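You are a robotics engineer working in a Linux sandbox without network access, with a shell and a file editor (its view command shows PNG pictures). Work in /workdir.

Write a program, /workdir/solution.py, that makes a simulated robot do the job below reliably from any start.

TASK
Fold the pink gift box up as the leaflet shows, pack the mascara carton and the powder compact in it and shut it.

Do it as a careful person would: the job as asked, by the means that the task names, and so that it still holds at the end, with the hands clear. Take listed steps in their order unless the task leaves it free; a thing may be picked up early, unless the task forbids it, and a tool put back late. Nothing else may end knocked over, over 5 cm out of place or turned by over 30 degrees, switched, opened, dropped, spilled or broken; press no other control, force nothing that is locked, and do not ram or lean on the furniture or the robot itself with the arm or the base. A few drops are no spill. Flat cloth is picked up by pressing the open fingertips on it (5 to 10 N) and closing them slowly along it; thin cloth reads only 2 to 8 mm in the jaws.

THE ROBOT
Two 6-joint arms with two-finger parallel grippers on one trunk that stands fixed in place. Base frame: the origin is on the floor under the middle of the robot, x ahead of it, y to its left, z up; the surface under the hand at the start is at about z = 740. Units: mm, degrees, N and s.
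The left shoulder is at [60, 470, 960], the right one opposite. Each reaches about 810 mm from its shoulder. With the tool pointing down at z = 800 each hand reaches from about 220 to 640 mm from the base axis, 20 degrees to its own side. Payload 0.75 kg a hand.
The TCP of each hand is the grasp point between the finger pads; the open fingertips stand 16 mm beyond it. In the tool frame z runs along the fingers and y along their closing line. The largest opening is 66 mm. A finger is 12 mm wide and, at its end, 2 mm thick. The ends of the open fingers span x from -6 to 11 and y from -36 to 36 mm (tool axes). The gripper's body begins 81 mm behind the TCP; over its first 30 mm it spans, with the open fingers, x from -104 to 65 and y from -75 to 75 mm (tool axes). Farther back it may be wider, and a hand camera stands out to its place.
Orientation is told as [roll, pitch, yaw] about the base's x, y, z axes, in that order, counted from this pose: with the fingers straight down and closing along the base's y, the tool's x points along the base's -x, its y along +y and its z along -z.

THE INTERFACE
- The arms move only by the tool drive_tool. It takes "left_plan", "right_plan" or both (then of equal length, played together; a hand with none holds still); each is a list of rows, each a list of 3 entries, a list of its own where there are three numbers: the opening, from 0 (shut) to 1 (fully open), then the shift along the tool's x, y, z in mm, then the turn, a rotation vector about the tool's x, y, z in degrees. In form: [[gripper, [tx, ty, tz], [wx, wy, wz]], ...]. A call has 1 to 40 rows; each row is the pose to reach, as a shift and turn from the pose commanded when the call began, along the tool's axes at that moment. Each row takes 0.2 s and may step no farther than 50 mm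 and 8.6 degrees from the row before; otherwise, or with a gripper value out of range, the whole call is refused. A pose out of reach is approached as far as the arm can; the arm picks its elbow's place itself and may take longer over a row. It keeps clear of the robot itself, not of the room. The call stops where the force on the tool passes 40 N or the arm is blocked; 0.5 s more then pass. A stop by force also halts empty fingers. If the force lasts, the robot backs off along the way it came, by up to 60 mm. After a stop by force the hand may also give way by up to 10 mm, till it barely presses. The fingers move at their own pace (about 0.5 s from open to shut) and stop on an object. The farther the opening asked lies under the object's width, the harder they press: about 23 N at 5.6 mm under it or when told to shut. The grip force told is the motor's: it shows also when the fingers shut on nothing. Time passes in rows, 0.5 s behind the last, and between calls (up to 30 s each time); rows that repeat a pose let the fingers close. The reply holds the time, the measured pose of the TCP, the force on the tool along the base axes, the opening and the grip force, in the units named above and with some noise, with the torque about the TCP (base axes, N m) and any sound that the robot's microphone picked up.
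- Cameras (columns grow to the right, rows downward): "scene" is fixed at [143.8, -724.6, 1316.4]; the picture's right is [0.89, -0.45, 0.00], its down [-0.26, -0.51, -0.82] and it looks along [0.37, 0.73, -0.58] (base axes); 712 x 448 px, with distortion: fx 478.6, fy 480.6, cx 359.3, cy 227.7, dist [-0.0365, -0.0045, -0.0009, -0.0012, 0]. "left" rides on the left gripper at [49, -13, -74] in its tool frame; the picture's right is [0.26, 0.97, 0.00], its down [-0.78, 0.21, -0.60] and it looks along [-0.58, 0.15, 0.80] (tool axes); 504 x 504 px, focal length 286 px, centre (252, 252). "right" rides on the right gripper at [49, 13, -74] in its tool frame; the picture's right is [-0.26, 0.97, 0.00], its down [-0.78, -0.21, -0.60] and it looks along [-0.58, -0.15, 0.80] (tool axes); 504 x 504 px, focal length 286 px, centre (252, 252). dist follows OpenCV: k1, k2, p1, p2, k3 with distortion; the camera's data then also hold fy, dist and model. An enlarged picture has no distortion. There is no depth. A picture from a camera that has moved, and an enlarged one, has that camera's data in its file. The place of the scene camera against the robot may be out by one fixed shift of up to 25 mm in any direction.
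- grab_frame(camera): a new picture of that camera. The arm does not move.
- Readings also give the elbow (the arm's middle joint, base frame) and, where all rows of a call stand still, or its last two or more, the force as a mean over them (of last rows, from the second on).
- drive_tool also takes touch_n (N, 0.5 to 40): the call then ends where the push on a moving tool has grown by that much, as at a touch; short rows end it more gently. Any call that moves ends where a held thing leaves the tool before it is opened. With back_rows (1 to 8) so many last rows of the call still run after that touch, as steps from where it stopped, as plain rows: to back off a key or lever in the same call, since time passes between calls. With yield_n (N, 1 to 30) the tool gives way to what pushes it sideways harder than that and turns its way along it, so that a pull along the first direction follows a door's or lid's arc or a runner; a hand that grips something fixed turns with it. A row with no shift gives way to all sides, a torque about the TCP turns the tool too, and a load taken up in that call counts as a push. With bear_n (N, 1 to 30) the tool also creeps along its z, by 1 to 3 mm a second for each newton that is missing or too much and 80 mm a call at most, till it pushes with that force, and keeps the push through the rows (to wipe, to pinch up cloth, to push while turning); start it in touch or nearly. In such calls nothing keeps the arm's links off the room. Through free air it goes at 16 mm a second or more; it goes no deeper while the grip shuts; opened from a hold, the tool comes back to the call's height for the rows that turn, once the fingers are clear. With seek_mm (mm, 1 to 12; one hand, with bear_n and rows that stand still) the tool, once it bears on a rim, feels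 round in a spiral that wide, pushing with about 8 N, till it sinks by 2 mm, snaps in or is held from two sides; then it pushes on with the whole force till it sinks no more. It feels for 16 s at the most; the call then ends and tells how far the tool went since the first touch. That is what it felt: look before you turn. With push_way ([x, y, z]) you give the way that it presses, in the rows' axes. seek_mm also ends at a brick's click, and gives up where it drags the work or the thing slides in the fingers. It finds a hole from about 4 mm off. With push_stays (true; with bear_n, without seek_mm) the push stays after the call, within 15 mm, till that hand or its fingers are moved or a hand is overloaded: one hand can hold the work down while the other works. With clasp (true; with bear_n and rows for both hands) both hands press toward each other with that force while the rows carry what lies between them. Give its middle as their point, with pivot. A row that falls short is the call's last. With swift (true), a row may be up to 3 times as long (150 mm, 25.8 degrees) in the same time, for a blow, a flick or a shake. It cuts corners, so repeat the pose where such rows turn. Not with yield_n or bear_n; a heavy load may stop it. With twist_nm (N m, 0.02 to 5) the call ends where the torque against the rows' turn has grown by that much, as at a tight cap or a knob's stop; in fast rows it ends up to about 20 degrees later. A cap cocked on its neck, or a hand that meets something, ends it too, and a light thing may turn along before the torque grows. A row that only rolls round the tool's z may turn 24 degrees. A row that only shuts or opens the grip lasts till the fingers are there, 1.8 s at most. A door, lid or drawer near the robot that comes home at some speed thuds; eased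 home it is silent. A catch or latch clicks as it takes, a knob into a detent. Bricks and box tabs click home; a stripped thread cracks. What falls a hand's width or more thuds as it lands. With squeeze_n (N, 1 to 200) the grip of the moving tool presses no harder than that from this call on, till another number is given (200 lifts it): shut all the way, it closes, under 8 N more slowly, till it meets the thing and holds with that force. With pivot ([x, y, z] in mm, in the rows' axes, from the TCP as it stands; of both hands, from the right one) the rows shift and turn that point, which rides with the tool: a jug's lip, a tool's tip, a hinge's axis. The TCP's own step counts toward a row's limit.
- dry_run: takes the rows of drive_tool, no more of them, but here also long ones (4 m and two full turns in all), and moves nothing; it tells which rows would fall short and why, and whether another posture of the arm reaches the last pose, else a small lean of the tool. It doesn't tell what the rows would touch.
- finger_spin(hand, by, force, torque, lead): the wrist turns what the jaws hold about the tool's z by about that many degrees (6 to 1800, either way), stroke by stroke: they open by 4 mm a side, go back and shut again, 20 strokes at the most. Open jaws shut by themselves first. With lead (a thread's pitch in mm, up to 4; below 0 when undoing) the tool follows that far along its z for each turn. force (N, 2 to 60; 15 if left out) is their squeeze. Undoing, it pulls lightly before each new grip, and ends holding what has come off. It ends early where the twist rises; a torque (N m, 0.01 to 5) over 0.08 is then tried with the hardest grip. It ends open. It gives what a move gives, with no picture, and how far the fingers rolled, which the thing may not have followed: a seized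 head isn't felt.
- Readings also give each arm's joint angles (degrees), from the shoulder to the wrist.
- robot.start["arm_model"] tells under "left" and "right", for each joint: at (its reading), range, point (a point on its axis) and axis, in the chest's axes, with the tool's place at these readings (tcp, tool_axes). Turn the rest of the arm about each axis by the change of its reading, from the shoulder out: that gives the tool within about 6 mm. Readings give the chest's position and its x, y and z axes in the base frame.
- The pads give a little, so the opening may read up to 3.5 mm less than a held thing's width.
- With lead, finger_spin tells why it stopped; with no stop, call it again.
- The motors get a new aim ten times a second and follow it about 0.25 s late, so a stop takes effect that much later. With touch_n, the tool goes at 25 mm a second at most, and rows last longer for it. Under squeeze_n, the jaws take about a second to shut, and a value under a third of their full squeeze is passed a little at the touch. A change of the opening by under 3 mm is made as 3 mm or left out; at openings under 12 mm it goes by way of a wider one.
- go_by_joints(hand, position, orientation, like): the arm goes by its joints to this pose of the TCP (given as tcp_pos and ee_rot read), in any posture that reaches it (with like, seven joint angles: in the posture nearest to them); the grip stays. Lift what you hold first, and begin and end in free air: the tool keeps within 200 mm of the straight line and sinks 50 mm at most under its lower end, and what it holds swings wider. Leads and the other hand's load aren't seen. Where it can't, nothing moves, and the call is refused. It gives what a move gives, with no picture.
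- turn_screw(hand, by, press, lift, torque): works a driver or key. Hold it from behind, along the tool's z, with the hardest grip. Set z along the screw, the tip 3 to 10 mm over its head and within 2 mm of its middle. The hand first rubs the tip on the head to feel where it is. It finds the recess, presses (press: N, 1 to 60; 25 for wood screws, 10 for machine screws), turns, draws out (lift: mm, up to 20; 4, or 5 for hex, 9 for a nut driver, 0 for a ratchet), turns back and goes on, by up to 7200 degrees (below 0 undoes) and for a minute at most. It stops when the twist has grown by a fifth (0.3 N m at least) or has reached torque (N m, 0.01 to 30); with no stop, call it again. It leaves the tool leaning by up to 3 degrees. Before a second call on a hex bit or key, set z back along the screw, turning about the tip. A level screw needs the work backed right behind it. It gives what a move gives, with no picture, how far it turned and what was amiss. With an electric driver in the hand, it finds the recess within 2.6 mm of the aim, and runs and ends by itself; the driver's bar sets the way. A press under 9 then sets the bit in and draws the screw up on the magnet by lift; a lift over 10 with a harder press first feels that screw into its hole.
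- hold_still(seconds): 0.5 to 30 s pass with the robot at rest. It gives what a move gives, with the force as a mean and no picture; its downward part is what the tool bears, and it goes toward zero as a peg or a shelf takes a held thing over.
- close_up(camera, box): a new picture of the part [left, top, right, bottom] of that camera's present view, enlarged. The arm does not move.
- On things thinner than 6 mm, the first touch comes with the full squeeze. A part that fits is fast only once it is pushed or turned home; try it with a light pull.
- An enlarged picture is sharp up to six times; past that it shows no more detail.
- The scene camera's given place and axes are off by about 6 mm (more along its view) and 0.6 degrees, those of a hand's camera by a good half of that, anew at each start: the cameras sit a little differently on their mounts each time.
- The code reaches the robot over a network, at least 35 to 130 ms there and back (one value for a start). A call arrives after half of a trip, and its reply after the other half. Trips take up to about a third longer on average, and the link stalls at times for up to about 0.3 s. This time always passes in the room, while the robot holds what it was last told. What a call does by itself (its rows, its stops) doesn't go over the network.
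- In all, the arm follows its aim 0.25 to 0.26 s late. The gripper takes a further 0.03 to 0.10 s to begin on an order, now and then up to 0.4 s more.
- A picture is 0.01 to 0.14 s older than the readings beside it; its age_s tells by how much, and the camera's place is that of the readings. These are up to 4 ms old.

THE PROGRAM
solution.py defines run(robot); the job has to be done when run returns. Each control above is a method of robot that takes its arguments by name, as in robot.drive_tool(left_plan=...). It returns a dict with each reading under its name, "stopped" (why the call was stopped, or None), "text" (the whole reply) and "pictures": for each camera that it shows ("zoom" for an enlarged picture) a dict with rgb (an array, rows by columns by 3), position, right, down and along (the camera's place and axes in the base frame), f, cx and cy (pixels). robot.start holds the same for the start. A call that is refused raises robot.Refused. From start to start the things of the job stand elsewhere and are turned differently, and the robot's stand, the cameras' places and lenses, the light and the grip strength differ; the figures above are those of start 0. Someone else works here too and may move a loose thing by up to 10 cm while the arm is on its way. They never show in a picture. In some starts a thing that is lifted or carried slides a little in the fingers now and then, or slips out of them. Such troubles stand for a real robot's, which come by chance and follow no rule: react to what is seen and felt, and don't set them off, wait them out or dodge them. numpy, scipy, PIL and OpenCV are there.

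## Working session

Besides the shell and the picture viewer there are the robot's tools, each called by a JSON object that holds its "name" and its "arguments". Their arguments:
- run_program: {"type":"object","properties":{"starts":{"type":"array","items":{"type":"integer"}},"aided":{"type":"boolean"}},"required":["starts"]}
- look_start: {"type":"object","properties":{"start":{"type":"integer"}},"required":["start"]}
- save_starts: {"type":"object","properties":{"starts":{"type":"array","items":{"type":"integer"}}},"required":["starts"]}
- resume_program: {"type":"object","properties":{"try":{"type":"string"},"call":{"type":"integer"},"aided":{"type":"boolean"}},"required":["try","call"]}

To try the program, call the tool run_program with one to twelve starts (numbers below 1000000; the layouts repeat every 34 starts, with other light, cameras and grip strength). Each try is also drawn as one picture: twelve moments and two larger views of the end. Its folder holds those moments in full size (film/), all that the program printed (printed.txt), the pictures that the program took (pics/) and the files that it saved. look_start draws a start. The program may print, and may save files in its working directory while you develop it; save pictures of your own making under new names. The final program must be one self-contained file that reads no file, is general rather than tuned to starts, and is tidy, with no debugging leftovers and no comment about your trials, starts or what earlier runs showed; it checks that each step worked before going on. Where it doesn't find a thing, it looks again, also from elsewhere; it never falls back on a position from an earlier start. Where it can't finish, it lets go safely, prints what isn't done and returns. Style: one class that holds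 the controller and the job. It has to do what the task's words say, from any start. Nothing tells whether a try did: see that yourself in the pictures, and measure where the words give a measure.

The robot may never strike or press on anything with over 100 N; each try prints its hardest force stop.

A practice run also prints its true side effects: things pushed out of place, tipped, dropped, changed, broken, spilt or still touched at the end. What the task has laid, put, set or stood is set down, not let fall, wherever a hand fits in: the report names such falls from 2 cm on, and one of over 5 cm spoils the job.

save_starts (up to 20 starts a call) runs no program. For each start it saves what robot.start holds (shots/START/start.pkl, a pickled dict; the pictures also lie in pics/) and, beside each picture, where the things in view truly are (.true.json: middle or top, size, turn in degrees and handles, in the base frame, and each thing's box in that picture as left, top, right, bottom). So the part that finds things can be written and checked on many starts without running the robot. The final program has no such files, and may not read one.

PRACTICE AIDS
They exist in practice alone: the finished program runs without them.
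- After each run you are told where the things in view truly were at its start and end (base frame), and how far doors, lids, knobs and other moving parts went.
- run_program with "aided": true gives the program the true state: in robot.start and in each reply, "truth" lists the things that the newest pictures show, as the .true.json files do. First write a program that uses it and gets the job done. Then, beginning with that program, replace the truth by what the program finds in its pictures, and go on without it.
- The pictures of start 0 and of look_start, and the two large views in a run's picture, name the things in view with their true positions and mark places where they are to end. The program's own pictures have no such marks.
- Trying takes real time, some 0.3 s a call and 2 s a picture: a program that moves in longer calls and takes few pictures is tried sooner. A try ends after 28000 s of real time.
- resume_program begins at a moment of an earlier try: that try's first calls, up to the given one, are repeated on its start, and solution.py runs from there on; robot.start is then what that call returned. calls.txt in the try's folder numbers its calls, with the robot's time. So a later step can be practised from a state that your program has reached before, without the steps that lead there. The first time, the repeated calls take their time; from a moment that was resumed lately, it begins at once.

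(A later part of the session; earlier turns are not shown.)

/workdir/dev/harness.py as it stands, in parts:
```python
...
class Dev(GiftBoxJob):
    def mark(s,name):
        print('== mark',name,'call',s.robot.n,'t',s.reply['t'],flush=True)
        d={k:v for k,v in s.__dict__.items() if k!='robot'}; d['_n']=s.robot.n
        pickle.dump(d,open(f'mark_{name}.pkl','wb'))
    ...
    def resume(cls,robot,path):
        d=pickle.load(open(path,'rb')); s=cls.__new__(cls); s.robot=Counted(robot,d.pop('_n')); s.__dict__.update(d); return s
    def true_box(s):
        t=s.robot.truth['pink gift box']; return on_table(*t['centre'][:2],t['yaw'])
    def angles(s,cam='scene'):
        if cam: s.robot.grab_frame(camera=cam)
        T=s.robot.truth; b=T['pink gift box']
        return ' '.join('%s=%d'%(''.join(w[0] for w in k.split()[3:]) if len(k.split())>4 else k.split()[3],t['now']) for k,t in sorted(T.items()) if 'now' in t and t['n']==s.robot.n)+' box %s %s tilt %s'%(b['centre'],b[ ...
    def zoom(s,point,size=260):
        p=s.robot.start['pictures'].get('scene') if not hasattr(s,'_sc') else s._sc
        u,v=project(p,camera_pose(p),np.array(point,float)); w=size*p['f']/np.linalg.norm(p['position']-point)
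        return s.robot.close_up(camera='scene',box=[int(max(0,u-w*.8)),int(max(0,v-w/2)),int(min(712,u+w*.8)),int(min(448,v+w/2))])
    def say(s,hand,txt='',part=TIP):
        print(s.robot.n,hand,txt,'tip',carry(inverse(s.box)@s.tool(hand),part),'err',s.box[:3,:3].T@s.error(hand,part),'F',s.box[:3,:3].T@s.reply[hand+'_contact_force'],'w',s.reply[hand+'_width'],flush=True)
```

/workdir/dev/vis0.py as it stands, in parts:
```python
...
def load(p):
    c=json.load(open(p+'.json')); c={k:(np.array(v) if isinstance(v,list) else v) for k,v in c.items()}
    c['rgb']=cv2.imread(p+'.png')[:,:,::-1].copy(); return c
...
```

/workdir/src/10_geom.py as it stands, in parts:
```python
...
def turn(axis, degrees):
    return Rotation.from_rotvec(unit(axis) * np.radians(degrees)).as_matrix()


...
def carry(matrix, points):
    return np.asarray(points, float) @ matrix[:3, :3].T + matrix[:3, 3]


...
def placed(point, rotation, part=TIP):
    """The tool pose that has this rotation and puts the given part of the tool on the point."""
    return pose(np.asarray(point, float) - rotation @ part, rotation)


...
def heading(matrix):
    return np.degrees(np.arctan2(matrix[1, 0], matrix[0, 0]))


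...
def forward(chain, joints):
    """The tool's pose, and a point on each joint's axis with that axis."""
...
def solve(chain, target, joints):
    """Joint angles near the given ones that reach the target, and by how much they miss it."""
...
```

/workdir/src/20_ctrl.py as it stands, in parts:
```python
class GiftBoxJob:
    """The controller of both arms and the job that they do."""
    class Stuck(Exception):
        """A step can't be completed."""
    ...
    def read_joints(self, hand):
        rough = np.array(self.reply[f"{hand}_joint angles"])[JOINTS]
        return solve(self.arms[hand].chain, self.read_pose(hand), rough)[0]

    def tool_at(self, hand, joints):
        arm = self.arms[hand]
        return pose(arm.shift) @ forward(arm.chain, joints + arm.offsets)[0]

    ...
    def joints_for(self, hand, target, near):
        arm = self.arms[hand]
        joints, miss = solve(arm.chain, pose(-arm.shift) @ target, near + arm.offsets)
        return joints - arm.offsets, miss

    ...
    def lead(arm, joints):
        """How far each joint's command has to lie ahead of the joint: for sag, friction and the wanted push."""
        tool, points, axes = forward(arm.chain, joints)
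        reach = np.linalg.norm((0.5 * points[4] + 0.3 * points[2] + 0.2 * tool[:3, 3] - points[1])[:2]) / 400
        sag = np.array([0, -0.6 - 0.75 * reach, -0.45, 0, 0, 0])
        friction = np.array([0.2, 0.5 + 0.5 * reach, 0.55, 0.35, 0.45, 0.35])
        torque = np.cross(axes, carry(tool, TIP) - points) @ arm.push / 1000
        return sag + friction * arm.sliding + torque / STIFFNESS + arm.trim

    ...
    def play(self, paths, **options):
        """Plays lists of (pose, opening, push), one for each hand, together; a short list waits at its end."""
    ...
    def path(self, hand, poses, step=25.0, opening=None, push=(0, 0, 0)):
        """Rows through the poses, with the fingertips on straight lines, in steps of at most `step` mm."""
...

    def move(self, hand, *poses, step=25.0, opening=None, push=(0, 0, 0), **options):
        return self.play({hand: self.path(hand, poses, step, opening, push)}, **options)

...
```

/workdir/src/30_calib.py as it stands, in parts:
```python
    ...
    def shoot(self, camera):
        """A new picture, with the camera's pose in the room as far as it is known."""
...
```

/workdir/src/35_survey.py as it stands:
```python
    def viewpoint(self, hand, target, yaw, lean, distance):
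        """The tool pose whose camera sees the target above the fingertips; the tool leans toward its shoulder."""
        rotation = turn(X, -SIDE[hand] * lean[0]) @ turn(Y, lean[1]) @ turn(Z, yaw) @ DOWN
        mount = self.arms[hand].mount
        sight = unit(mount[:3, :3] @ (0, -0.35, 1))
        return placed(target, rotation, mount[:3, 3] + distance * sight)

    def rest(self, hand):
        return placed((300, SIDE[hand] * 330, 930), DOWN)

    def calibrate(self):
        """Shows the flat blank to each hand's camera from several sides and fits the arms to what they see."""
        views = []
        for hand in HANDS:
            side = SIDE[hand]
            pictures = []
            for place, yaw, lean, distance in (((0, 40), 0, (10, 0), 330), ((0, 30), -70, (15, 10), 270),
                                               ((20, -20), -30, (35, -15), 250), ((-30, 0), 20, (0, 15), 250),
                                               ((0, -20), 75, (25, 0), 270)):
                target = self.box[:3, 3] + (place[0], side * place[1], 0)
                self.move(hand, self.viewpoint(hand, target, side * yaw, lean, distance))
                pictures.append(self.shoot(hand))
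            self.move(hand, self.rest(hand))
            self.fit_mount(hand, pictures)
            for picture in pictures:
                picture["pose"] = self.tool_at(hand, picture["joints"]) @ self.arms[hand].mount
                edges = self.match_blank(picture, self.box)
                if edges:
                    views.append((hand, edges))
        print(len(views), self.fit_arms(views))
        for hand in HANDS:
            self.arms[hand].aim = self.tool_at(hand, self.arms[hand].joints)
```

```bash
cd /workdir; ls pics start0/pics shots/0 shots/0/pics; cat shots/0/pics/000_scene.true.json | head -c 6000; cat runs/006_start31/printed.txt | head -40
```

```text
pics:
f000.png
f004.png
f006.png
f008.png
f010.png
f013.png
f015.png
f017.png
f020.png
f022.png
f084.png
leaf.png
m.png
ov0.png
ov18.png
ov27.png
ov9.png
rect.png

shots/0:
pics
start.pkl

shots/0/pics:
000_left.json
000_left.png
000_left.true.json
000_right.json
000_right.png
000_right.true.json
000_scene.json
000_scene.png
000_scene.true.json

start0/pics:
000_left.json
000_left.png
000_right.json
000_right.png
000_scene.json
000_scene.png
{"time_s": 0.0, "things": [{"name": "pink gift box", "centre": [338.0, -35.0, 741.0], "size": [163.0, 133.0, 3.0], "yaw": 171.0, "tilt": 0, "foot_top_z": [740.0, 743.0], "box": [241, 233, 342, 294]}, {"name": "mascara carton", "centre": [433.0, 224.0, 749.0], "size": [36.0, 105.0, 18.0], "yaw": -116.0, "tilt": 0, "foot_top_z": [740.0, 758.0], "box": [267, 175, 315, 190]}, {"name": "pink gift box inside", "top": [337.0, -36.0, 743.0], "size": [136.0, 96.0], "yaw": 171.0}, {"name": "powder compact", "centre": [297.0, 215.0, 749.0], "size": [56.0, 56.0, 18.0], "yaw": -151.0, "tilt": 0, "foot_top_z": [740.0, 758.0], "box": [221, 190, 247, 209]}, {"name": "pink square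 bead", "centre": [456.0, 410.0, 752.0], "size": [13.0, 13.0, 13.0], "yaw": -90.0, "tilt": 0, "foot_top_z": [746.0, 759.0], "box": [272, 144, 278, 152]}, {"name": "yellow square bead", "centre": [406.0, 410.0, 752.0], "size": [13.0, 13.0, 13.0], "yaw": -90.0, "tilt": 0, "foot_top_z": [746.0, 759.0], "box": [253, 148, 260, 155]}, {"name": "gold flat bead", "centre": [356.0, 410.0, 750.0], "size": [14.0, 13.0, 8.0], "yaw": -90.0, "tilt": 0, "foot_top_z": [746.0, 754.0], "box": [235, 154, 241, 159]}, {"name": "charm ring", "centre": [456.0, 460.0, 762.0], "size": [23.0, 14.0, 33.0], "yaw": -90.0, "tilt": 0, "foot_top_z": [746.0, 779.0], "box": [267, 131, 272, 144]}, {"name": "white round bead", "centre": [406.0, 460.0, 753.0], "size": [16.0, 15.0, 14.0], "yaw": -90.0, "tilt": 0, "foot_top_z": [746.0, 760.0], "box": [248, 141, 254, 147]}, {"name": "teal round bead", "centre": [356.0, 460.0, 753.0], "size": [16.0, 15.0, 14.0], "yaw": -90.0, "tilt": 0, "foot_top_z": [746.0, 760.0], "box": [230, 145, 236, 151]}, {"name": "pink gift box inner wall", "centre": [361.0, 119.0, 741.0], "handles": [[364.0, 138.0, 741.0]], "moves": "turns", "axis": [0.99, -0.15, 0.0], "pivot": [357.0, 92.0, 741.0], "now": -0.0, "shut_open": [90.0, 0.0], "box": [239, 203, 315, 229]}, {"name": "pink gift box right back ear", "centre": [216.0, -110.0, 741.0], "handles": [[217.0, -133.0, 741.0]], "moves": "turns", "axis": [-0.99, 0.15, 0.0], "pivot": [220.0, -81.0, 741.0], "now": 0.0, "shut_open": [90.0, 0.0], "box": [219, 293, 253, 323]}, {"name": "pink gift box back wall", "centre": [323.0, -128.0, 741.0], "moves": "turns", "axis": [-0.99, 0.15, 0.0], "pivot": [328.0, -101.0, 741.0], "now": -0.0, "shut_open": [90.0, 0.0], "box": [251, 274, 351, 317]}, {"name": "pink gift box right side", "centre": [230.0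, -18.0, 741.0], "moves": "turns", "axis": [0.15, 0.99, 0.0], "pivot": [257.0, -22.0, 741.0], "now": -0.0, "shut_open": [90.0, 0.0], "box": [213, 249, 251, 300]}, {"name": "charm pin", "centre": [426.0, 560.0, 813.0], "size": [22.0, 10.0, 134.0], "yaw": -90.0, "tilt": 0, "foot_top_z": [746.0, 880.0], "box": [243, 97, 247, 119]}, {"name": "pink gift box wall top", "centre": [357.0, 89.0, 741.0], "moves": "turns", "axis": [0.99, -0.15, 0.0], "pivot": [356.0, 85.0, 741.0], "now": -0.0, "shut_open": [90.0, 0.0], "box": [240, 217, 316, 231]}]}Traceback (most recent call last):
  File "<frozen runpy>", line 203, in _run_module_as_main
  File "<frozen runpy>", line 88, in _run_code
  File "solution.py", line 7, in run
    j.calibrate(); j.mark('cal')
    ~~~~~~~~~~~^^
  File "job", line 424, in calibrate
  File "job", line 268, in move
  File "job", line 247, in play
  File "job", line 229, in row
harness.GiftBoxJob.Stuck: the left hand can't reach [376. -12. 900.]
```

View /workdir/start0/pics/000_scene.png

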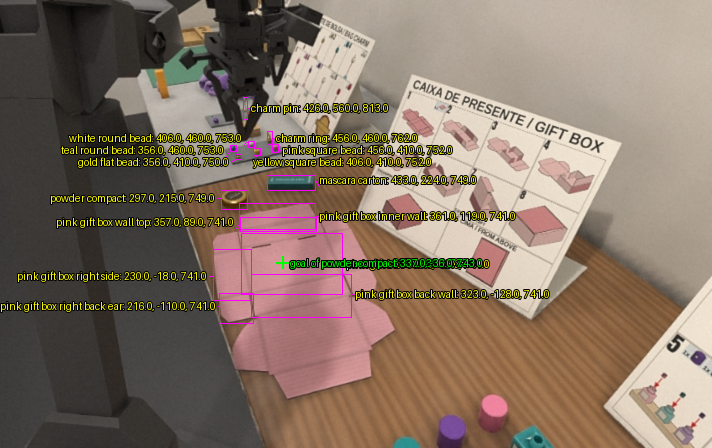

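View /workdir/pics/leaf.png

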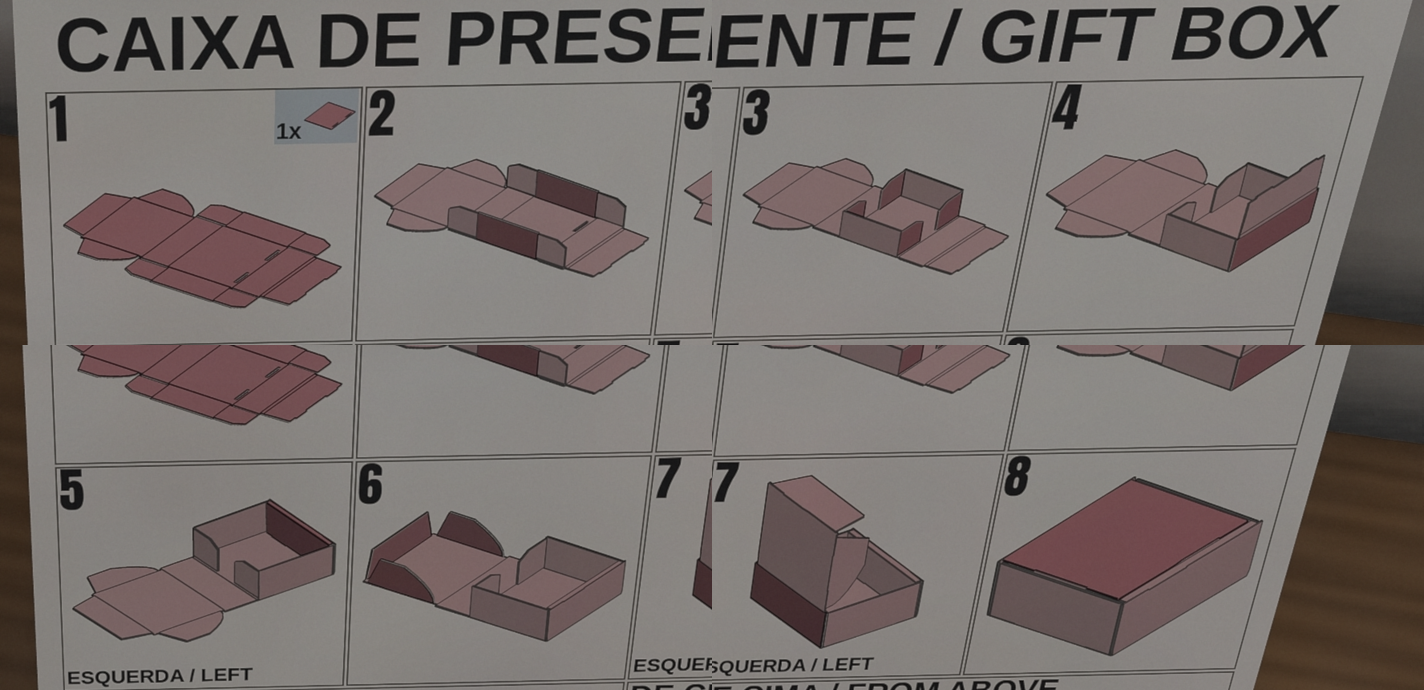

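```bash
cd /workdir; python3 - <<'E'
import re
s=open('src/20_ctrl.py').read()
s=s.replace('''    def move(self, hand, *poses''','''    def reaches(self, hand, target, near=None):
        """The joint angles for a pose that the arm reaches with some room to spare, else None."""
        arm = self.arms[hand]
        joints, miss = self.joints_for(hand, target, arm.joints if near is None else near)
        _, points, _ = forward(arm.chain, joints + arm.offsets)
        room = np.minimum(joints - arm.chain.range[:, 0], arm.chain.range[:, 1] - joints).min()
        stretched = np.linalg.norm(points[4] - points[1]) > 592
        return joints if miss < 0.5 and room > 4 and not stretched and abs(joints[4]) > 10 else None

    def swing(self, hand, target, opening=None):
        """Rows that take the tool to the target through free air, joint by joint."""
        arm = self.arms[hand]
        joints = self.reaches(hand, target)
        if joints is None:
            raise self.Stuck(f"the {hand} hand can't reach {np.round(target[:3, 3])}")
        poses = [self.tool_at(hand, arm.joints + share * (joints - arm.joints)) for share in np.linspace(0.25, 1, 4)]
        return self.path(hand, poses, 35.0, opening)

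    def move(self, hand, *poses''')
open('src/20_ctrl.py','w').write(s)
s=open('src/35_survey.py').read()
s=s.replace('''                self.move(hand, self.viewpoint(hand, target, side * yaw, lean, distance))
                pictures.append(self.shoot(hand))
            self.move(hand, self.rest(hand))''','''                for extra in range(0, 45, 5):
                    view = self.viewpoint(hand, target, side * yaw, np.add(lean, (extra, -extra / 2)), distance)
                    if self.reaches(hand, view) is not None:
                        self.play({hand: self.swing(hand, view)})
                        pictures.append(self.shoot(hand))
                        break
            self.play({hand: self.swing(hand, self.rest(hand))})''')
open('src/35_survey.py','w').write(s)
E
python3 - <<'E'
import sys; sys.path.insert(0,'/workdir/dev')
from harness import *
import pickle
st=pickle.load(open('/workdir/shots/31/start.pkl','rb'))
class R: start=st
j=GiftBoxJob(R)
for h in HANDS:
    print(j.arms[h].chain.range.T, j.arms[h].chain.at)
    print(forward(j.arms[h].chain,j.arms[h].chain.at)[1:])
E
```

```text
[[-175. -104.    2. -175. -105. -175.]
 [ 175.   70.  178.  175.  126.  175.]] [41.   9.8 87.5  0.  83.6 41. ]
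(array([[  59.9,  470.1,  911.9],
       [  59.9,  470.1,  959.9],
       [ 142.5,  398.2, 1245.5],
       [ 292.2,  267.9, 1220.4],
       [ 367. ,  202.8, 1207.8],
       [ 365.9,  203.7, 1103.1]]), array([[ 0. ,  0. , -1. ],
       [ 0.7,  0.8,  0. ],
       [ 0.7,  0.8,  0. ],
       [-0.7,  0.7,  0.1],
       [ 0.7,  0.8,  0. ],
       [ 0. , -0. ,  1. ]]))
[[-175. -104.    2. -175. -105. -175.]
 [ 175.   70.  178.  175.  126.  175.]] [ 55.5  36.3  41.6   0.1 103.1  55.4]
(array([[  59.9, -469.9,  911.8],
       [  59.9, -469.9,  959.9],
       [ 187.5, -283.9, 1166.5],
       [ 298.1, -122.7, 1208.3],
       [ 353.5,  -42. , 1229.2],
       [ 352.3,  -43.5, 1124.5]]), array([[ 0. ,  0. ,  1. ],
       [-0.8,  0.6,  0. ],
       [-0.8,  0.6,  0. ],
       [ 0.6,  0.8,  0.2],
       [-0.8,  0.6,  0. ],
       [-0. , -0. , -1. ]]))
```

{"name": "run_program", "arguments": {"starts": [31], "aided": true}}

```text
start 31: the program ran to its end; ended at 193 s after 91 calls; force stops 0; side effects: none; picture: runs/007_start31/film.png
truly, at the start (base frame, mm): pink gift box middle [386.0, -6.0, 741.0], turned -179.0 degrees; mascara carton middle [551.0, 197.0, 749.0], turned 11.0 degrees; pink gift box inside top [386.0, -8.0, 743.0], turned -179.0 degrees; powder compact middle [409.0, 224.0, 749.0], turned 161.0 degrees; pink gift box inner wall middle [383.0, 149.0, 741.0], turned to -0.0 degrees (shut 90.0, open 0.0); pink gift box wall top middle [383.0, 119.0, 741.0], turned to -0.0 degrees (shut 90.0, open 0.0); pink gift box front wall middle [384.0, 88.0, 741.0], turned to -0.0 degrees (shut 90.0, open 0.0); pink gift box back wall middle [388.0, -100.0, 741.0], turned to -0.0 degrees (shut 90.0, open 0.0); pink gift box right side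 middle [277.0, -8.0, 741.0], turned to -0.0 degrees (shut 90.0, open 0.0); pink gift box right back ear middle [279.0, -101.0, 741.0], turned to 0.0 degrees (shut 90.0, open 0.0); pink gift box right front ear middle [275.0, 84.0, 741.0], turned to -0.0 degrees (shut 90.0, open 0.0); pink gift box left front ear middle [493.0, 89.0, 741.0], turned to -0.0 degrees (shut 90.0, open 0.0); pink gift box lid middle [390.0, -189.0, 741.0], turned to -0.0 degrees (shut 90.0, open 0.0); pink gift box left side middle [495.0, -4.0, 741.0], turned to -0.0 degrees (shut 90.0, open 0.0); pink gift box left back ear middle [497.0, -96.0, 741.0], turned to 0.0 degrees (shut 90.0, open 0.0); pink gift box right lid wing middle [292.0, -194.0, 741.0], turned to 0.0 degrees (shut 90.0, open 0.0)
truly, at the end (base frame, mm): pink gift box middle [386.0, -6.0, 741.0], turned -179.0 degrees; mascara carton middle [551.0, 197.0, 749.0], turned 11.0 degrees; pink gift box inside top [386.0, -8.0, 743.0], turned -179.0 degrees; powder compact middle [409.0, 224.0, 749.0], turned 161.0 degrees; pink gift box lid middle [390.0, -189.0, 741.0], turned to -0.0 degrees (shut 90.0, open 0.0); pink gift box right front ear middle [275.0, 84.0, 741.0], turned to -0.0 degrees (shut 90.0, open 0.0); pink gift box back wall middle [388.0, -100.0, 741.0], turned to -0.0 degrees (shut 90.0, open 0.0); pink gift box inner wall middle [383.0, 149.0, 741.0], turned to -0.0 degrees (shut 90.0, open 0.0); pink gift box right lid wing middle [292.0, -194.0, 741.0], turned to 0.0 degrees (shut 90.0, open 0.0); pink gift box wall top middle [383.0, 119.0, 741.0], turned to -0.0 degrees (shut 90.0, open 0.0); pink gift box front wall middle [384.0, 88.0, 741.0], turned to -0.0 degrees (shut 90.0, open 0.0);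 pink gift box lid flap middle [391.0, -274.0, 741.0], turned to 0.0 degrees (shut 90.0, open 0.0); pink gift box right back ear middle [279.0, -101.0, 741.0], turned to 0.0 degrees (shut 90.0, open 0.0); pink gift box left lid wing middle [487.0, -190.0, 741.0], turned to 0.0 degrees (shut 90.0, open 0.0); pink gift box left back ear middle [497.0, -96.0, 741.0], turned to 0.0 degrees (shut 90.0, open 0.0); pink gift box right side middle [277.0, -8.0, 741.0], turned to -0.0 degrees (shut 90.0, open 0.0)
truly, parts that move: pink gift box inner wall turns from 90 (shut) to 0 (open) degrees: -0 at the start, -0 to -0 on the way, -0 at the end; pink gift box wall top turns from 90 (shut) to 0 (open) degrees: -0 at the start, -0 to -0 on the way, -0 at the end; pink gift box front wall turns from 90 (shut) to 0 (open) degrees: -0 at the start, -0 to -0 on the way, -0 at the end; pink gift box back wall turns from 90 (shut) to 0 (open) degrees: -0 at the start, -0 to -0 on the way, -0 at the end; pink gift box right side turns from 90 (shut) to 0 (open) degrees: -0 at the start, -0 to -0 on the way, -0 at the end; pink gift box right back ear turns from 90 (shut) to 0 (open) degrees: 0 at the start, 0 to 0 on the way, 0 at the end; pink gift box right front ear turns from 90 (shut) to 0 (open) degrees: -0 at the start, -0 to -0 on the way, -0 at the end; pink gift box left front ear turns from 90 (shut) to 0 (open) degrees: -0 at the start, -0 to -0 on the way, -0 at the end
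10 0.16363984779483523
== mark cal call 25 t 41.5
[384.2  -3.2 740. ] -178.777743034119 [(array([-0.2,  0.1, -0.2, -0.4,  1.4,  1.5]), array([-0. , -0.1, -0.3])), (array([-0.3,  0.2, -0.3,  1.4,  0.5,  1.2]), array([ 0. ,  0.1, -0.6]))]
1 [ 1.7  0.  -1.3] [1.3 1.5 0.8]
2 [ 0.5 -1.8  1.7] [1.3 0.8 1.4]
4 [ 1.7 -0.4 -0.2] [ 1.3 -0.1  1.7]
8 [ 2.1 -0.1  2.4] [1.5 0.4 2.4]
1 [ 0.5 -0.6 -1. ] [ 1.4 -0.4 -0.2]
2 [-0.2 -0.3 -1.8] [0.8 2.1 1.9]
4 [ 1.2 -1.4  0.4] [1.9 0.4 0.2]
8 [0.2 0.  0.8] [0.7 1.8 2.6]
1 [-0.6 -2.2  2.1] [ 1.3 -0.4 -0.2]
2 [1.8 0.7 1.9] [2.2 1.1 2.7]
4 [-0.  -1.4  1.3] [0.3 0.1 1. ]
8 [ 2.7 -1.5  2.5] [1.  0.3 1.1]
1 [-0.6 -1.8 -0.2] [-0.8 -1.2 -0.6]
2 [ 0.6 -1.3 -0.3] [1.5 1.5 2.4]
4 [ 2.4 -1.3  2. ] [ 0.5 -0.7  0.2]
8 [-0.8 -0.  -0.7] [1.6 0.4 0.2]
1 [ 2.5 -2.1  2.8] [ 1.8 -0.3  1.5]
2 [ 0.7 -1.1  2. ] [-1.5  0.8  0.9]
4 [0.7 0.6 0.3] [ 1.6 -0.2  0.7]
8 [ 1.  -0.9  0.2] [-0.9 -1.2 -1.7]
1 [ 0.4 -0.3 -0.8] [ 1.5  0.2 -0.8]
2 [ 1.1 -0.2 -2.1] [0.1 0.5 1. ]
4 [ 0.6 -1.2  1.4] [ 0.6 -0.1 -0.9]
8 [-0.9 -0.3 -2.5] [0.7 0.9 0.6]
1 [ 0.8  0.6 -2. ] [-2.1 -1.4 -0.6]
2 [ 0.  -0.3 -1.6] [ 0.5 -1.8 -2.1]
4 [ 0.  -1.5  1.1] [ 1.5 -1.1 -0.9]
8 [-1.1  1.4 -2.6] [1.  1.4 2.3]
1 [ 0.4 -0.9  1. ] [ 0.6  0.1 -1.4]
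2 [ 0.2 -2.   1.5] [ 0.2  0.4 -0.8]
4 [ 2.7 -1.8  2.2] [2.3 2.6 1.6]
8 [ 0.5 -0.9 -1.4] [ 0.3 -1.  -0.8]
1 [ 0.6 -0.1  1.4] [0.5 0.2 1.2]
2 [-0.3 -0.5 -1.1] [ 0.7 -0.8 -1.4]
4 [-0.9  2.9 -2.1] [ 1.5 -0.6  0.3]
8 [0.4 0.3 1.4] [ 0.5 -0.4 -1.7]
1 [-0.1 -1.3 -0.9] [-0.3  0.1 -0.6]
2 [ 0.9 -0.   0.4] [0.8 0.8 1.8]
4 [-0.4 -0.7 -0.5] [ 0.6 -1.2 -1.2]
8 [ 0.5 -0.5 -0.9] [ 0.6 -0.8  1.1]
1 [ 1.2 -0.   1. ] [ 0.1  0.3 -0.7]
2 [ 0.1 -0.4 -2.3] [0.7 0.7 2.1]
4 [1.2 1.2 1.4] [-0.1 -2.5 -0.4]
8 [ 0.5 -0.7 -1.3] [ 1.1 -0.6  0.2]
1 [ 1.3 -0.1  1.1] [ 1.9 -1.7  2.1]
2 [ 1.   0.8 -2.6] [ 1.3 -0.8  0.9]
4 [ 0.5  0.1 -0.4] [0.6 0.4 0.3]
8 [ 0.4  0.1 -0.1] [1.8 0.8 2.6]
1 [-0.2 -0.9  1.5] [ 1.4 -0.6  0.6]
2 [-0.4 -0.5 -1.7] [3.4 2.1 1.5]
4 [ 1.  -1.7  0.3] [ 1.1 -0.1  0.3]
8 [-0.8 -0.4 -0.2] [2.2 0.1 2.1]
1 [ 2.5 -3.   2.5] [0.4 0.3 0.2]
2 [ 1.1 -1.2  2.3] [ 1.2 -0.3  0.5]
4 [ 1.1 -2.   0.6] [ 1.4 -0.7  2.1]
8 [ 0.1 -2.2 -0.7] [ 1.2 -1.9 -0.4]
1 [ 0.7 -1.8  2. ] [3.6 0.5 1.1]
2 [ 0.5 -2.4  2.1] [ 1.4 -0.4 -1. ]
4 [ 1.8 -1.3  1.9] [1.6 1.1 1.6]
8 [ 1.1 -0.9 -0.1] [ 0.9 -0.7 -0.5]
```

```bash
cd /workdir; cat > dev/t3.py <<'E'
import sys; sys.path.insert(0,'/workdir/dev')
from harness import *
np.set_printoptions(precision=2)
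L=pickle.load(open(sys.argv[1],'rb'))
st=pickle.load(open('/workdir/shots/31/start.pkl','rb'))
class R: start=st
j=GiftBoxJob(R)
for h in HANDS:
    rows=[r for r in L if r[0]==h]
    qd=np.array([r[2] for r in rows]); qm=np.array([r[3] for r in rows]); sl=np.array([r[4] for r in rows]); ld=np.array([r[5] for r in rows]); stp=np.array([r[1] for r in rows])
    lag=qd+ld-qm
    ch=j.arms[h].chain
    feats=[]
    for q in qm:
        tool,p,a=forward(ch,q)
        g=lambda k,c: np.cross(a[k],c-p[k])[2]/100
        feats.append([g(1,p[2]),g(1,p[4]),g(1,tool[:3,3]),g(2,p[4]),g(2,tool[:3,3]),g(3,tool[:3,3]),g(4,tool[:3,3])])
    feats=np.array(feats)
    print(h)
    for k in range(6):
        ok=np.abs(sl[:,k])>0.9
        A=np.c_[np.ones(len(sl)),sl[:,k]][ok]
        c=np.linalg.lstsq(A,lag[ok,k],rcond=None)[0]
        print(k,'n',ok.sum(),'sag,fric',c,'rms',np.std(lag[ok,k]-A@c).round(3),'err rms',np.std((qm-qd)[ok,k]).round(3),'mean',np.mean((qm-qd)[ok,k]).round(2),'err*sl',[np.mean(((qm-qd)[:,k]*sl[:,k])[ok&(stp==s)]).round(2) for s in (1,2,4,8)], 'notok',np.std((qm-qd)[~ok,k]).round(2))
    for k in (1,2):
        print(np.c_[sl[:,k],lag[:,k],(qm-qd)[:,k],stp,feats[:,[0,1,2] if k==1 else [3,4]]][:30])
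E
python3 dev/t3.py runs/007_start31/log.pkl
```

```text
left
0 n 56 sag,fric [-0.02  0.19] rms 0.099 err rms 0.1 mean 0.02 err*sl [np.float64(0.0), np.float64(0.05), np.float64(-0.02), np.float64(0.01)] notok 0.04
1 n 57 sag,fric [-1.3   1.05] rms 0.183 err rms 0.167 mean 0.06 err*sl [np.float64(-0.09), np.float64(-0.18), np.float64(-0.06), np.float64(-0.15)] notok 0.02
2 n 56 sag,fric [-0.26  0.44] rms 0.182 err rms 0.211 mean -0.19 err*sl [np.float64(0.2), np.float64(0.07), np.float64(0.07), np.float64(0.04)] notok 0.2
3 n 57 sag,fric [0.   0.18] rms 0.238 err rms 0.292 mean -0.01 err*sl [np.float64(0.13), np.float64(0.22), np.float64(0.2), np.float64(0.14)] notok 0.01
4 n 60 sag,fric [-0.04  0.26] rms 0.22 err rms 0.291 mean 0.02 err*sl [np.float64(0.24), np.float64(0.21), np.float64(0.12), np.float64(0.18)] notok nan
5 n 59 sag,fric [-0.04  0.2 ] rms 0.302 err rms 0.338 mean 0.03 err*sl [np.float64(0.12), np.float64(0.19), np.float64(0.08), np.float64(0.2)] notok 0.0
[[-1.   -2.47  0.25  1.   -1.9  -4.24 -4.51]
 [ 1.   -0.29 -0.04  2.   -1.91 -4.28 -4.49]
 [-1.   -2.46  0.24  4.   -1.91 -4.27 -4.47]
 [ 1.   -0.4   0.06  8.   -1.97 -4.42 -4.57]
 [-1.   -2.31  0.1   1.   -1.88 -4.22 -4.47]
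 [-1.   -2.49  0.28  2.   -1.87 -4.21 -4.51]
 [-1.   -2.2   0.01  4.   -1.82 -4.14 -4.42]
 [ 1.   -0.18 -0.14  8.   -1.82 -4.1  -4.36]
 [ 1.   -0.3  -0.02  1.   -1.87 -4.25 -4.52]
 [ 1.   -0.18 -0.15  2.   -1.93 -4.37 -4.54]
 [-1.   -2.   -0.04  4.   -1.46 -3.65 -3.88]
 [ 1.   -0.15 -0.15  8.   -1.61 -3.79 -3.91]
 [-1.   -2.22  0.18  1.   -1.48 -3.59 -3.86]
 [-1.   -2.07  0.06  2.   -1.39 -3.48 -3.8 ]
 [ 1.   -0.02 -0.27  4.   -1.51 -3.56 -3.9 ]
 [-1.   -2.07  0.05  8.   -1.46 -3.52 -3.68]
 [ 1.   -0.02 -0.27  1.   -1.47 -3.59 -3.91]
 [ 1.   -0.17 -0.13  2.   -1.59 -3.74 -3.9 ]
 [-1.   -2.01 -0.05  4.   -1.54 -3.62 -3.9 ]
 [-1.   -2.    0.03  8.   -1.35 -3.33 -3.71]
 [ 0.69 -0.86  0.21  1.   -2.17 -4.74 -4.82]
 [-1.   -2.77  0.45  2.   -2.12 -4.64 -4.72]
 [ 1.   -0.37  0.02  4.   -2.29 -4.9  -4.8 ]
 [-1.   -2.69  0.31  8.   -2.25 -4.86 -4.92]
 [-1.   -2.5   0.16  1.   -2.18 -4.7  -4.81]
 [-1.   -2.5   0.17  2.   -2.15 -4.69 -4.82]
 [ 1.   -0.35  0.01  4.   -2.16 -4.63 -4.78]
 [-1.   -2.55  0.23  8.   -2.11 -4.61 -4.71]
 [ 1.   -0.45  0.11  1.   -2.15 -4.69 -4.77]
 [ 1.   -0.27 -0.08  2.   -2.18 -4.72 -4.78]]
[[ 1.    0.23 -0.13  1.   -2.34 -2.61]
 [-1.   -0.72 -0.28  2.   -2.37 -2.57]
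 [ 1.    0.48 -0.38  4.   -2.36 -2.55]
 [-1.   -0.31 -0.69  8.   -2.45 -2.6 ]
 [ 1.   -0.    0.1   1.   -2.34 -2.59]
 [ 1.    0.2  -0.1   2.   -2.35 -2.64]
 [ 1.    0.16 -0.06  4.   -2.32 -2.61]
 [ 1.    0.05  0.05  8.   -2.28 -2.54]
 [-1.   -0.55 -0.45  1.   -2.37 -2.65]
 [-1.   -0.81 -0.19  2.   -2.44 -2.62]
 [-1.   -0.78 -0.22  4.   -2.19 -2.41]
 [-1.   -0.61 -0.39  8.   -2.18 -2.3 ]
 [ 1.    0.33 -0.23  1.   -2.11 -2.38]
 [ 1.    0.11 -0.01  2.   -2.08 -2.41]
 [-1.   -1.    0.    4.   -2.06 -2.4 ]
 [ 1.   -0.05  0.15  8.   -2.06 -2.23]
 [-1.   -0.83 -0.17  1.   -2.11 -2.43]
 [-1.   -0.73 -0.27  2.   -2.16 -2.31]
 [ 1.    0.12 -0.02  4.   -2.08 -2.36]
 [ 1.    0.2  -0.1   8.   -1.98 -2.35]
 [-1.   -0.79 -0.21  1.   -2.57 -2.65]
 [ 1.    0.45 -0.35  2.   -2.52 -2.6 ]
 [-1.   -0.67 -0.33  4.   -2.61 -2.51]
 [ 1.    0.12 -0.02  8.   -2.61 -2.67]
 [ 1.   -0.06  0.16  1.   -2.52 -2.63]
 [ 1.    0.06  0.04  2.   -2.54 -2.67]
 [ 1.    0.34 -0.24  4.   -2.47 -2.63]
 [-0.24 -0.74  0.15  8.   -2.5  -2.6 ]
 [-1.   -0.58 -0.42  1.   -2.53 -2.62]
 [-1.   -0.82 -0.18  2.   -2.54 -2.6 ]]
right
0 n 59 sag,fric [0.07 0.2 ] rms 0.089 err rms 0.089 mean -0.07 err*sl [np.float64(-0.03), np.float64(0.05), np.float64(-0.01), np.float64(0.0)] notok 0.0
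1 n 59 sag,fric [-1.18  0.99] rms 0.154 err rms 0.142 mean -0.03 err*sl [np.float64(-0.1), np.float64(-0.08), np.float64(-0.01), np.float64(-0.11)] notok 0.0
2 n 56 sag,fric [-0.36  0.46] rms 0.127 err rms 0.156 mean -0.08 err*sl [np.float64(0.0), np.float64(0.14), np.float64(0.08), np.float64(0.1)] notok 0.16
3 n 59 sag,fric [0.03 0.18] rms 0.253 err rms 0.306 mean -0.03 err*sl [np.float64(0.16), np.float64(0.26), np.float64(0.17), np.float64(0.12)] notok 0.0
4 n 59 sag,fric [0.03 0.26] rms 0.153 err rms 0.24 mean -0.04 err*sl [np.float64(0.19), np.float64(0.23), np.float64(0.15), np.float64(0.17)] notok 0.0
5 n 59 sag,fric [0.07 0.26] rms 0.287 err rms 0.3 mean -0.07 err*sl [np.float64(0.02), np.float64(0.2), np.float64(0.07), np.float64(0.07)] notok 0.0
[[ 1.   -0.25 -0.02  1.   -1.28 -3.04 -3.62]
 [ 1.   -0.23 -0.04  2.   -1.33 -3.13 -3.68]
 [-1.   -1.62 -0.27  4.   -1.14 -2.92 -3.63]
 [ 1.    0.02 -0.3   8.   -1.43 -3.38 -3.87]
 [-1.   -2.02  0.1   1.   -1.23 -3.08 -3.62]
 [ 1.   -0.22 -0.04  2.   -1.24 -3.11 -3.65]
 [-1.   -1.98  0.08  4.   -1.18 -2.97 -3.66]
 [ 1.    0.08 -0.35  8.   -1.43 -3.16 -3.6 ]
 [-1.   -1.95  0.02  1.   -1.26 -3.04 -3.63]
 [ 1.   -0.07 -0.2   2.   -1.32 -3.17 -3.7 ]
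 [-1.   -2.04 -0.07  4.   -1.67 -3.82 -4.21]
 [ 1.   -0.12 -0.19  8.   -1.73 -3.81 -4.32]
 [-1.   -2.17  0.05  1.   -1.71 -3.81 -4.24]
 [ 1.   -0.16 -0.14  2.   -1.76 -3.86 -4.29]
 [-1.   -2.03 -0.09  4.   -1.65 -3.79 -4.27]
 [-1.   -2.11  0.02  8.   -1.61 -3.65 -4.18]
 [ 1.   -0.17 -0.14  1.   -1.71 -3.85 -4.29]
 [-1.   -2.03 -0.08  2.   -1.68 -3.77 -4.16]
 [ 1.   -0.21 -0.09  4.   -1.77 -3.75 -4.27]
 [-1.   -2.25  0.17  8.   -1.49 -3.68 -4.24]
 [-1.   -2.43  0.23  1.   -1.9  -4.11 -4.55]
 [ 1.   -0.31 -0.01  2.   -1.94 -4.12 -4.53]
 [-1.   -2.34  0.17  4.   -1.78 -3.94 -4.48]
 [ 1.   -0.44  0.12  8.   -1.87 -4.19 -4.76]
 [ 1.   -0.19 -0.14  1.   -1.94 -4.16 -4.53]
 [-1.   -2.42  0.2   2.   -1.94 -4.17 -4.58]
 [-1.   -2.28  0.06  4.   -1.93 -4.14 -4.57]
 [ 1.   -0.16 -0.17  8.   -1.96 -4.21 -4.64]
 [-1.   -2.39  0.18  1.   -1.9  -4.16 -4.55]
 [-1.   -2.25  0.06  2.   -1.86 -4.07 -4.56]]
[[ 1.    0.19 -0.09  1.   -1.76 -2.34]
 [-1.   -0.64 -0.36  2.   -1.8  -2.34]
 [ 1.    0.1  -0.    4.   -1.78 -2.49]
 [-1.   -0.85 -0.15  8.   -1.96 -2.44]
 [ 1.    0.3  -0.2   1.   -1.84 -2.39]
 [-1.   -0.67 -0.33  2.   -1.87 -2.41]
 [ 1.    0.31 -0.21  4.   -1.79 -2.48]
 [-1.   -1.02  0.02  8.   -1.74 -2.17]
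 [ 1.    0.03  0.07  1.   -1.77 -2.36]
 [-1.   -0.73 -0.27  2.   -1.85 -2.38]
 [-1.   -0.85 -0.15  4.   -2.16 -2.55]
 [ 1.    0.12 -0.02  8.   -2.08 -2.59]
 [-0.47 -0.84  0.13  1.   -2.09 -2.53]
 [-1.   -0.74 -0.26  2.   -2.1  -2.53]
 [ 1.    0.05  0.05  4.   -2.14 -2.62]
 [ 1.    0.15 -0.05  8.   -2.04 -2.58]
 [-1.   -0.8  -0.2   1.   -2.14 -2.59]
 [ 1.    0.08  0.02  2.   -2.09 -2.48]
 [ 1.    0.13 -0.03  4.   -1.99 -2.5 ]
 [ 1.    0.13 -0.03  8.   -2.19 -2.74]
 [ 1.    0.3  -0.2   1.   -2.22 -2.65]
 [-0.24 -0.49 -0.09  2.   -2.18 -2.59]
 [ 1.    0.16 -0.06  4.   -2.16 -2.7 ]
 [-1.   -0.66 -0.34  8.   -2.32 -2.89]
 [ 0.12 -0.73  0.34  1.   -2.22 -2.6 ]
 [-0.45 -0.7  -0.    2.   -2.23 -2.64]
 [ 1.    0.01  0.09  4.   -2.21 -2.64]
 [-1.   -0.74 -0.26  8.   -2.24 -2.67]
 [ 1.    0.1  -0.    1.   -2.26 -2.65]
 [ 1.    0.03  0.07  2.   -2.22 -2.7 ]]
numpy/_core/_methods.py:222: RuntimeWarning: Degrees of freedom <= 0 for slice
  ret = _var(a, axis=axis, dtype=dtype, out=out, ddof=ddof,
numpy/_core/_methods.py:180: RuntimeWarning: invalid value encountered in divide
  arrmean = um.true_divide(arrmean, div, out=arrmean,
numpy/_core/_methods.py:214: RuntimeWarning: invalid value encountered in scalar divide
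  ret = ret.dtype.type(ret / rcount)
```

```bash
cd /workdir; python3 - <<'E'
s=open('src/20_ctrl.py').read()
old=s[s.index("        reach = np.linalg.norm((0.5"):s.index("        torque = np.cross(axes, carry")]
s=s.replace(old,'''        reach = np.linalg.norm((points[4] - points[1])[:2]) / 100
        sag = np.array([0, 0.3 - 0.38 * reach, -0.3, 0, 0, 0])
        friction = np.array([0.2, 0.3 + 0.18 * reach, 0.45, 0.2, 0.26, 0.22])
''')
open('src/20_ctrl.py','w').write(s)
s=open('dev/harness.py').read()
s=s.replace('''    def true_box(s):''','''    def play(s,paths,**o):
        ok=super().play(paths,**o)
        with open('lag.pkl','ab') as f:
            for h in paths:
                a=s.arms[h]; pickle.dump(dict(n=s.robot.n,h=h,qc=solve(a.chain,a.command,a.joints)[0],qd=a.joints,qm=s.read_joints(h),sl=a.sliding,push=a.push,F=s.reply[h+'_contact_force'],T=s.reply[h+'_torque']),f)
        return ok
    def true_box(s):''')
open('dev/harness.py','w').write(s)
E
cat > solution.py <<'E'
import sys; sys.path.insert(0,'/workdir/dev')
from harness import *
def run(robot):
    j=Dev.resume(robot,'/workdir/runs/007_start31/mark_cal.pkl')
    B=j.box; Rb=B[:3,:3]
    # left holds
    R=turn(X,-25)@turn(Z,-90)@DOWN
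    p=carry(B,(-20,-55,3))
    j.play({'left':j.swing('left',placed(p+40*Z,R))})
    for z in (12,6,3,1,0,-1,-2,-4,-6):
        j.move('left',placed(p+z*Z,R),step=4); j.say('left',str(z))
    j.move('left',placed(p,R),push=-10*Z); j.say('left','push')
    # right lifts the right side
    part=TIP+(0,33,0)
    best=None
    R0=turn(Z,90)@DOWN
    if (R0@Y)@Rb[:,0]<0: part=part*(1,-1,1)
    R=turn(Rb[:,1],12)@turn(Z,heading(B)+180)@R0
    print(R@Z, R@part)
    at=lambda u,z: placed(carry(B,(u,20,z)),R,part)
    j.play({'right':j.swing('right',at(144,40))})
    for z in (10,4,2,0,-1,-2):
        j.move('right',at(144,z),step=4); j.say('right',str(z),part)
    j.move('right',at(136.4,0),step=2,push=-2*Z); j.say('right','edge',part)
    j.move('right',at(136.4,0),step=2,push=-2*Z-4*Rb[:,0]); j.say('right','edge',part)
    print(j.angles()); j.zoom(B[:3,3])
    for a in (10,20,40,60,80,90,110,130):
        d=np.array([np.cos(np.radians(a)),0,np.sin(np.radians(a))])
        e=np.array([81.5,0,1.5])+55*d
        j.move('right',at(e[0],e[2]-2-a/15),step=3,push=-4*Rb@d*(a<50)); j.say('right',str(a),part)
        print(j.angles())
        if a in (20,60,130): j.zoom(B[:3,3])
    j.move('right',at(100,70),at(140,70),step=10)
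    print(j.angles()); j.zoom(B[:3,3])
    j.robot.hold_still(seconds=10); print(j.angles())
    j.mark('a')
E
```

```text
(no output)
```

{"name": "resume_program", "arguments": {"try": "007_start31", "call": 25, "aided": true}}

```text
start 31: the program ran to its end; ended at 94 s after 46 calls; force stops 0; side effects: giftbox is still touched; picture: runs/008_start31/film.png
truly, at the start (base frame, mm): pink gift box middle [386.0, -6.0, 741.0], turned -179.0 degrees; mascara carton middle [551.0, 197.0, 749.0], turned 11.0 degrees; pink gift box inside top [386.0, -8.0, 743.0], turned -179.0 degrees; powder compact middle [409.0, 224.0, 749.0], turned 161.0 degrees; pink gift box inner wall middle [383.0, 149.0, 741.0], turned to -0.0 degrees (shut 90.0, open 0.0); pink gift box wall top middle [383.0, 119.0, 741.0], turned to -0.0 degrees (shut 90.0, open 0.0); pink gift box front wall middle [384.0, 88.0, 741.0], turned to -0.0 degrees (shut 90.0, open 0.0); pink gift box back wall middle [388.0, -100.0, 741.0], turned to -0.0 degrees (shut 90.0, open 0.0); pink gift box right side middle [277.0, -8.0, 741.0], turned to -0.0 degrees (shut 90.0, open 0.0); pink gift box right back ear middle [279.0, -101.0, 741.0], turned to 0.0 degrees (shut 90.0, open 0.0); pink gift box right front ear middle [275.0, 84.0, 741.0], turned to -0.0 degrees (shut 90.0, open 0.0); pink gift box left front ear middle [493.0, 89.0, 741.0], turned to -0.0 degrees (shut 90.0, open 0.0); pink gift box lid middle [390.0, -189.0, 741.0], turned to -0.0 degrees (shut 90.0, open 0.0); pink gift box left side middle [495.0, -4.0, 741.0], turned to -0.0 degrees (shut 90.0, open 0.0); pink gift box left back ear middle [497.0, -96.0, 741.0], turned to 0.0 degrees (shut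 90.0, open 0.0); pink gift box right lid wing middle [292.0, -194.0, 741.0], turned to 0.0 degrees (shut 90.0, open 0.0)
truly, at the end (base frame, mm): pink gift box middle [387.0, -2.0, 742.0], turned -178.0 degrees; mascara carton middle [551.0, 197.0, 749.0], turned 11.0 degrees; pink gift box inside top [387.0, -4.0, 743.0], turned -178.0 degrees; powder compact middle [409.0, 224.0, 749.0], turned 161.0 degrees; pink gift box front wall middle [383.0, 92.0, 742.0], turned to 0.0 degrees (shut 90.0, open 0.0); pink gift box wall top middle [382.0, 123.0, 742.0], turned to -0.0 degrees (shut 90.0, open 0.0); pink gift box left front ear middle [493.0, 94.0, 742.0], turned to 0.0 degrees (shut 90.0, open 0.0); pink gift box inner wall middle [381.0, 153.0, 742.0], turned to -0.0 degrees (shut 90.0, open 0.0); pink gift box right side middle [278.0, -6.0, 742.0], turned to 0.0 degrees (shut 90.0, open 0.0); pink gift box left side middle [496.0, 2.0, 742.0], turned to 0.0 degrees (shut 90.0, open 0.0); pink gift box right back ear middle [281.0, -98.0, 742.0], turned to -0.0 degrees (shut 90.0, open 0.0); pink gift box right front ear middle [275.0, 87.0, 742.0], turned to 0.0 degrees (shut 90.0, open 0.0); pink gift box back wall middle [390.0, -96.0, 742.0], turned to -0.0 degrees (shut 90.0, open 0.0); pink gift box left back ear middle [499.0, -91.0, 742.0], turned to -0.0 degrees (shut 90.0, open 0.0); pink gift box right lid wing middle [296.0, -192.0, 742.0], turned to 0.0 degrees (shut 90.0, open 0.0); pink gift box lid middle [393.0, -185.0, 741.0], turned to 0.0 degrees (shut 90.0, open 0.0)
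truly, parts that move: pink gift box inner wall turns from 90 (shut) to 0 (open) degrees: -0 at the start, -0 to -0 on the way, -0 at the end; pink gift box wall top turns from 90 (shut) to 0 (open) degrees: -0 at the start, -0 to -0 on the way, -0 at the end; pink gift box front wall turns from 90 (shut) to 0 (open) degrees: -0 at the start, -0 to -0 on the way, 0 at the end; pink gift box back wall turns from 90 (shut) to 0 (open) degrees: -0 at the start, -0 to -0 on the way, -0 at the end; pink gift box right side turns from 90 (shut) to 0 (open) degrees: -0 at the start, -0 to -0 on the way, 0 at the end; pink gift box right back ear turns from 90 (shut) to 0 (open) degrees: 0 at the start, 0 to 0 on the way, -0 at the end; pink gift box right front ear turns from 90 (shut) to 0 (open) degrees: -0 at the start, -0 to -0 on the way, 0 at the end; pink gift box left front ear turns from 90 (shut) to 0 (open) degrees: -0 at the start, -0 to -0 on the way, 0 at the end
.2  0.  -1. ] [-28.9  -3.9 -22.5]
38 right 10 tip [144.5  20.9   9.4] err [ 0.5  0.9 -0.6] F [-0.9 -0.6  2.1] w 65.9
39 right 4 tip [144.6  20.1   7.7] err [0.6 0.1 3.7] F [-0.6 -1.4  3.5] w 65.9
40 right 2 tip [144.6  20.1   7.7] err [0.6 0.1 5.7] F [-0.7 -1.   2.5] w 65.9
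41 right 0 tip [144.6  20.1   7.7] err [0.6 0.1 7.7] F [-0.7 -1.2  2.8] w 65.9
42 right -1 tip [144.6  20.1   7.7] err [0.6 0.1 8.7] F [-1.1 -1.   2.4] w 65.9
43 right -2 tip [144.6  20.1   7.7] err [0.6 0.1 9.7] F [-1.4 -0.2  2.5] w 65.9
44 right edge tip [136.5  22.2   8. ] err [0.1 2.2 8. ] F [3.2 7.8 1.9] w 65.9
45 right edge tip [132.5  22.9   8.8] err [-3.9  2.9  8.8] F [3.3 7.1 2. ] w 65.9
bw=0 fw=0 iw=0 lbe=0 lfe=0 ls=0 lid=0 rbe=0 rfe=0 rlw=0 rs=0 wt=0 box [385.0, -5.0, 742.0] -179.0 tilt 0
48 right 10 tip [130.1  19.9  19. ] err [-5.6 -0.1 10.6] F [-0.1 -1.2 -4.6] w 65.9
bw=0 fw=0 iw=0 lbe=0 lfe=0 ls=0 lid=0 rbe=0 rfe=0 rlw=0 rs=0 wt=0 box [385.0, -5.0, 742.0] -179.0 tilt 0
50 right 20 tip [128.7  21.6  26.1] err [-4.5  1.6  9.1] F [ 0.7  0.6 -5. ] w 65.9
bw=0 fw=0 iw=0 lbe=0 lfe=0 ls=0 lid=0 rbe=0 rfe=0 rlw=0 rs=0 wt=0 box [385.0, -5.0, 742.0] -179.0 tilt 0
53 right 40 tip [121.   21.7  40.8] err [-2.7  1.7  8.6] F [ 0.5  1.6 -5. ] w 65.9
bw=0 fw=0 iw=0 lbe=0 lfe=0 ls=0 lid=0 rbe=0 rfe=0 rlw=0 rs=0 wt=0 box [385.0, -5.0, 742.0] -179.0 tilt 0
55 right 60 tip [108.4  19.2  52.9] err [-0.6 -0.8  9.7] F [-0.3 -0.4 -5.3] w 65.9
bw=0 fw=0 iw=0 lbe=0 lfe=0 ls=0 lid=0 rbe=0 rfe=0 rlw=0 rs=0 wt=0 box [385.0, -5.0, 742.0] -179.0 tilt 0
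58 right 80 tip [90.8 20.7 57.4] err [-0.2  0.7  9. ] F [4.9 8.6 0.8] w 65.9
bw=0 fw=0 iw=0 lbe=0 lfe=0 ls=0 lid=0 rbe=0 rfe=0 rlw=0 rs=0 wt=0 box [385.0, -5.0, 742.0] -179.0 tilt 0
60 right 90 tip [81.5 19.9 57.2] err [ 0.  -0.1  8.7] F [5.5 9.  1. ] w 65.9
bw=0 fw=0 iw=0 lbe=0 lfe=0 ls=0 lid=0 rbe=0 rfe=0 rlw=0 rs=0 wt=0 box [385.0, -5.0, 742.0] -179.0 tilt 0
62 right 110 tip [62.6 20.  53.2] err [-0.1  0.   9.3] F [5.5 7.7 1.1] w 65.9
bw=0 fw=0 iw=0 lbe=0 lfe=0 ls=0 lid=0 rbe=0 rfe=0 rlw=0 rs=0 wt=0 box [385.0, -5.0, 742.0] -179.0 tilt 0
64 right 130 tip [49.9 13.9 52.1] err [ 3.8 -6.1 19.1] F [11.3 13.   9.4] w 65.9
bw=0 fw=0 iw=0 lbe=0 lfe=0 ls=0 lid=0 rbe=0 rfe=0 rlw=0 rs=0 wt=0 box [387.0, -2.0, 742.0] -178.0 tilt 0
bw=0 fw=0 iw=0 lbe=0 lfe=0 ls=0 lid=0 rbe=0 rfe=0 rlw=0 rs=0 wt=0 box [387.0, -2.0, 742.0] -178.0 tilt 0
bw=0 fw=0 iw=0 lbe=0 lfe=0 ls=0 lid=0 rbe=0 rfe=0 rlw=0 rs=0 wt=0 box [387.0, -2.0, 742.0] -178.0 tilt 0
== mark a call 71 t 83.5
```

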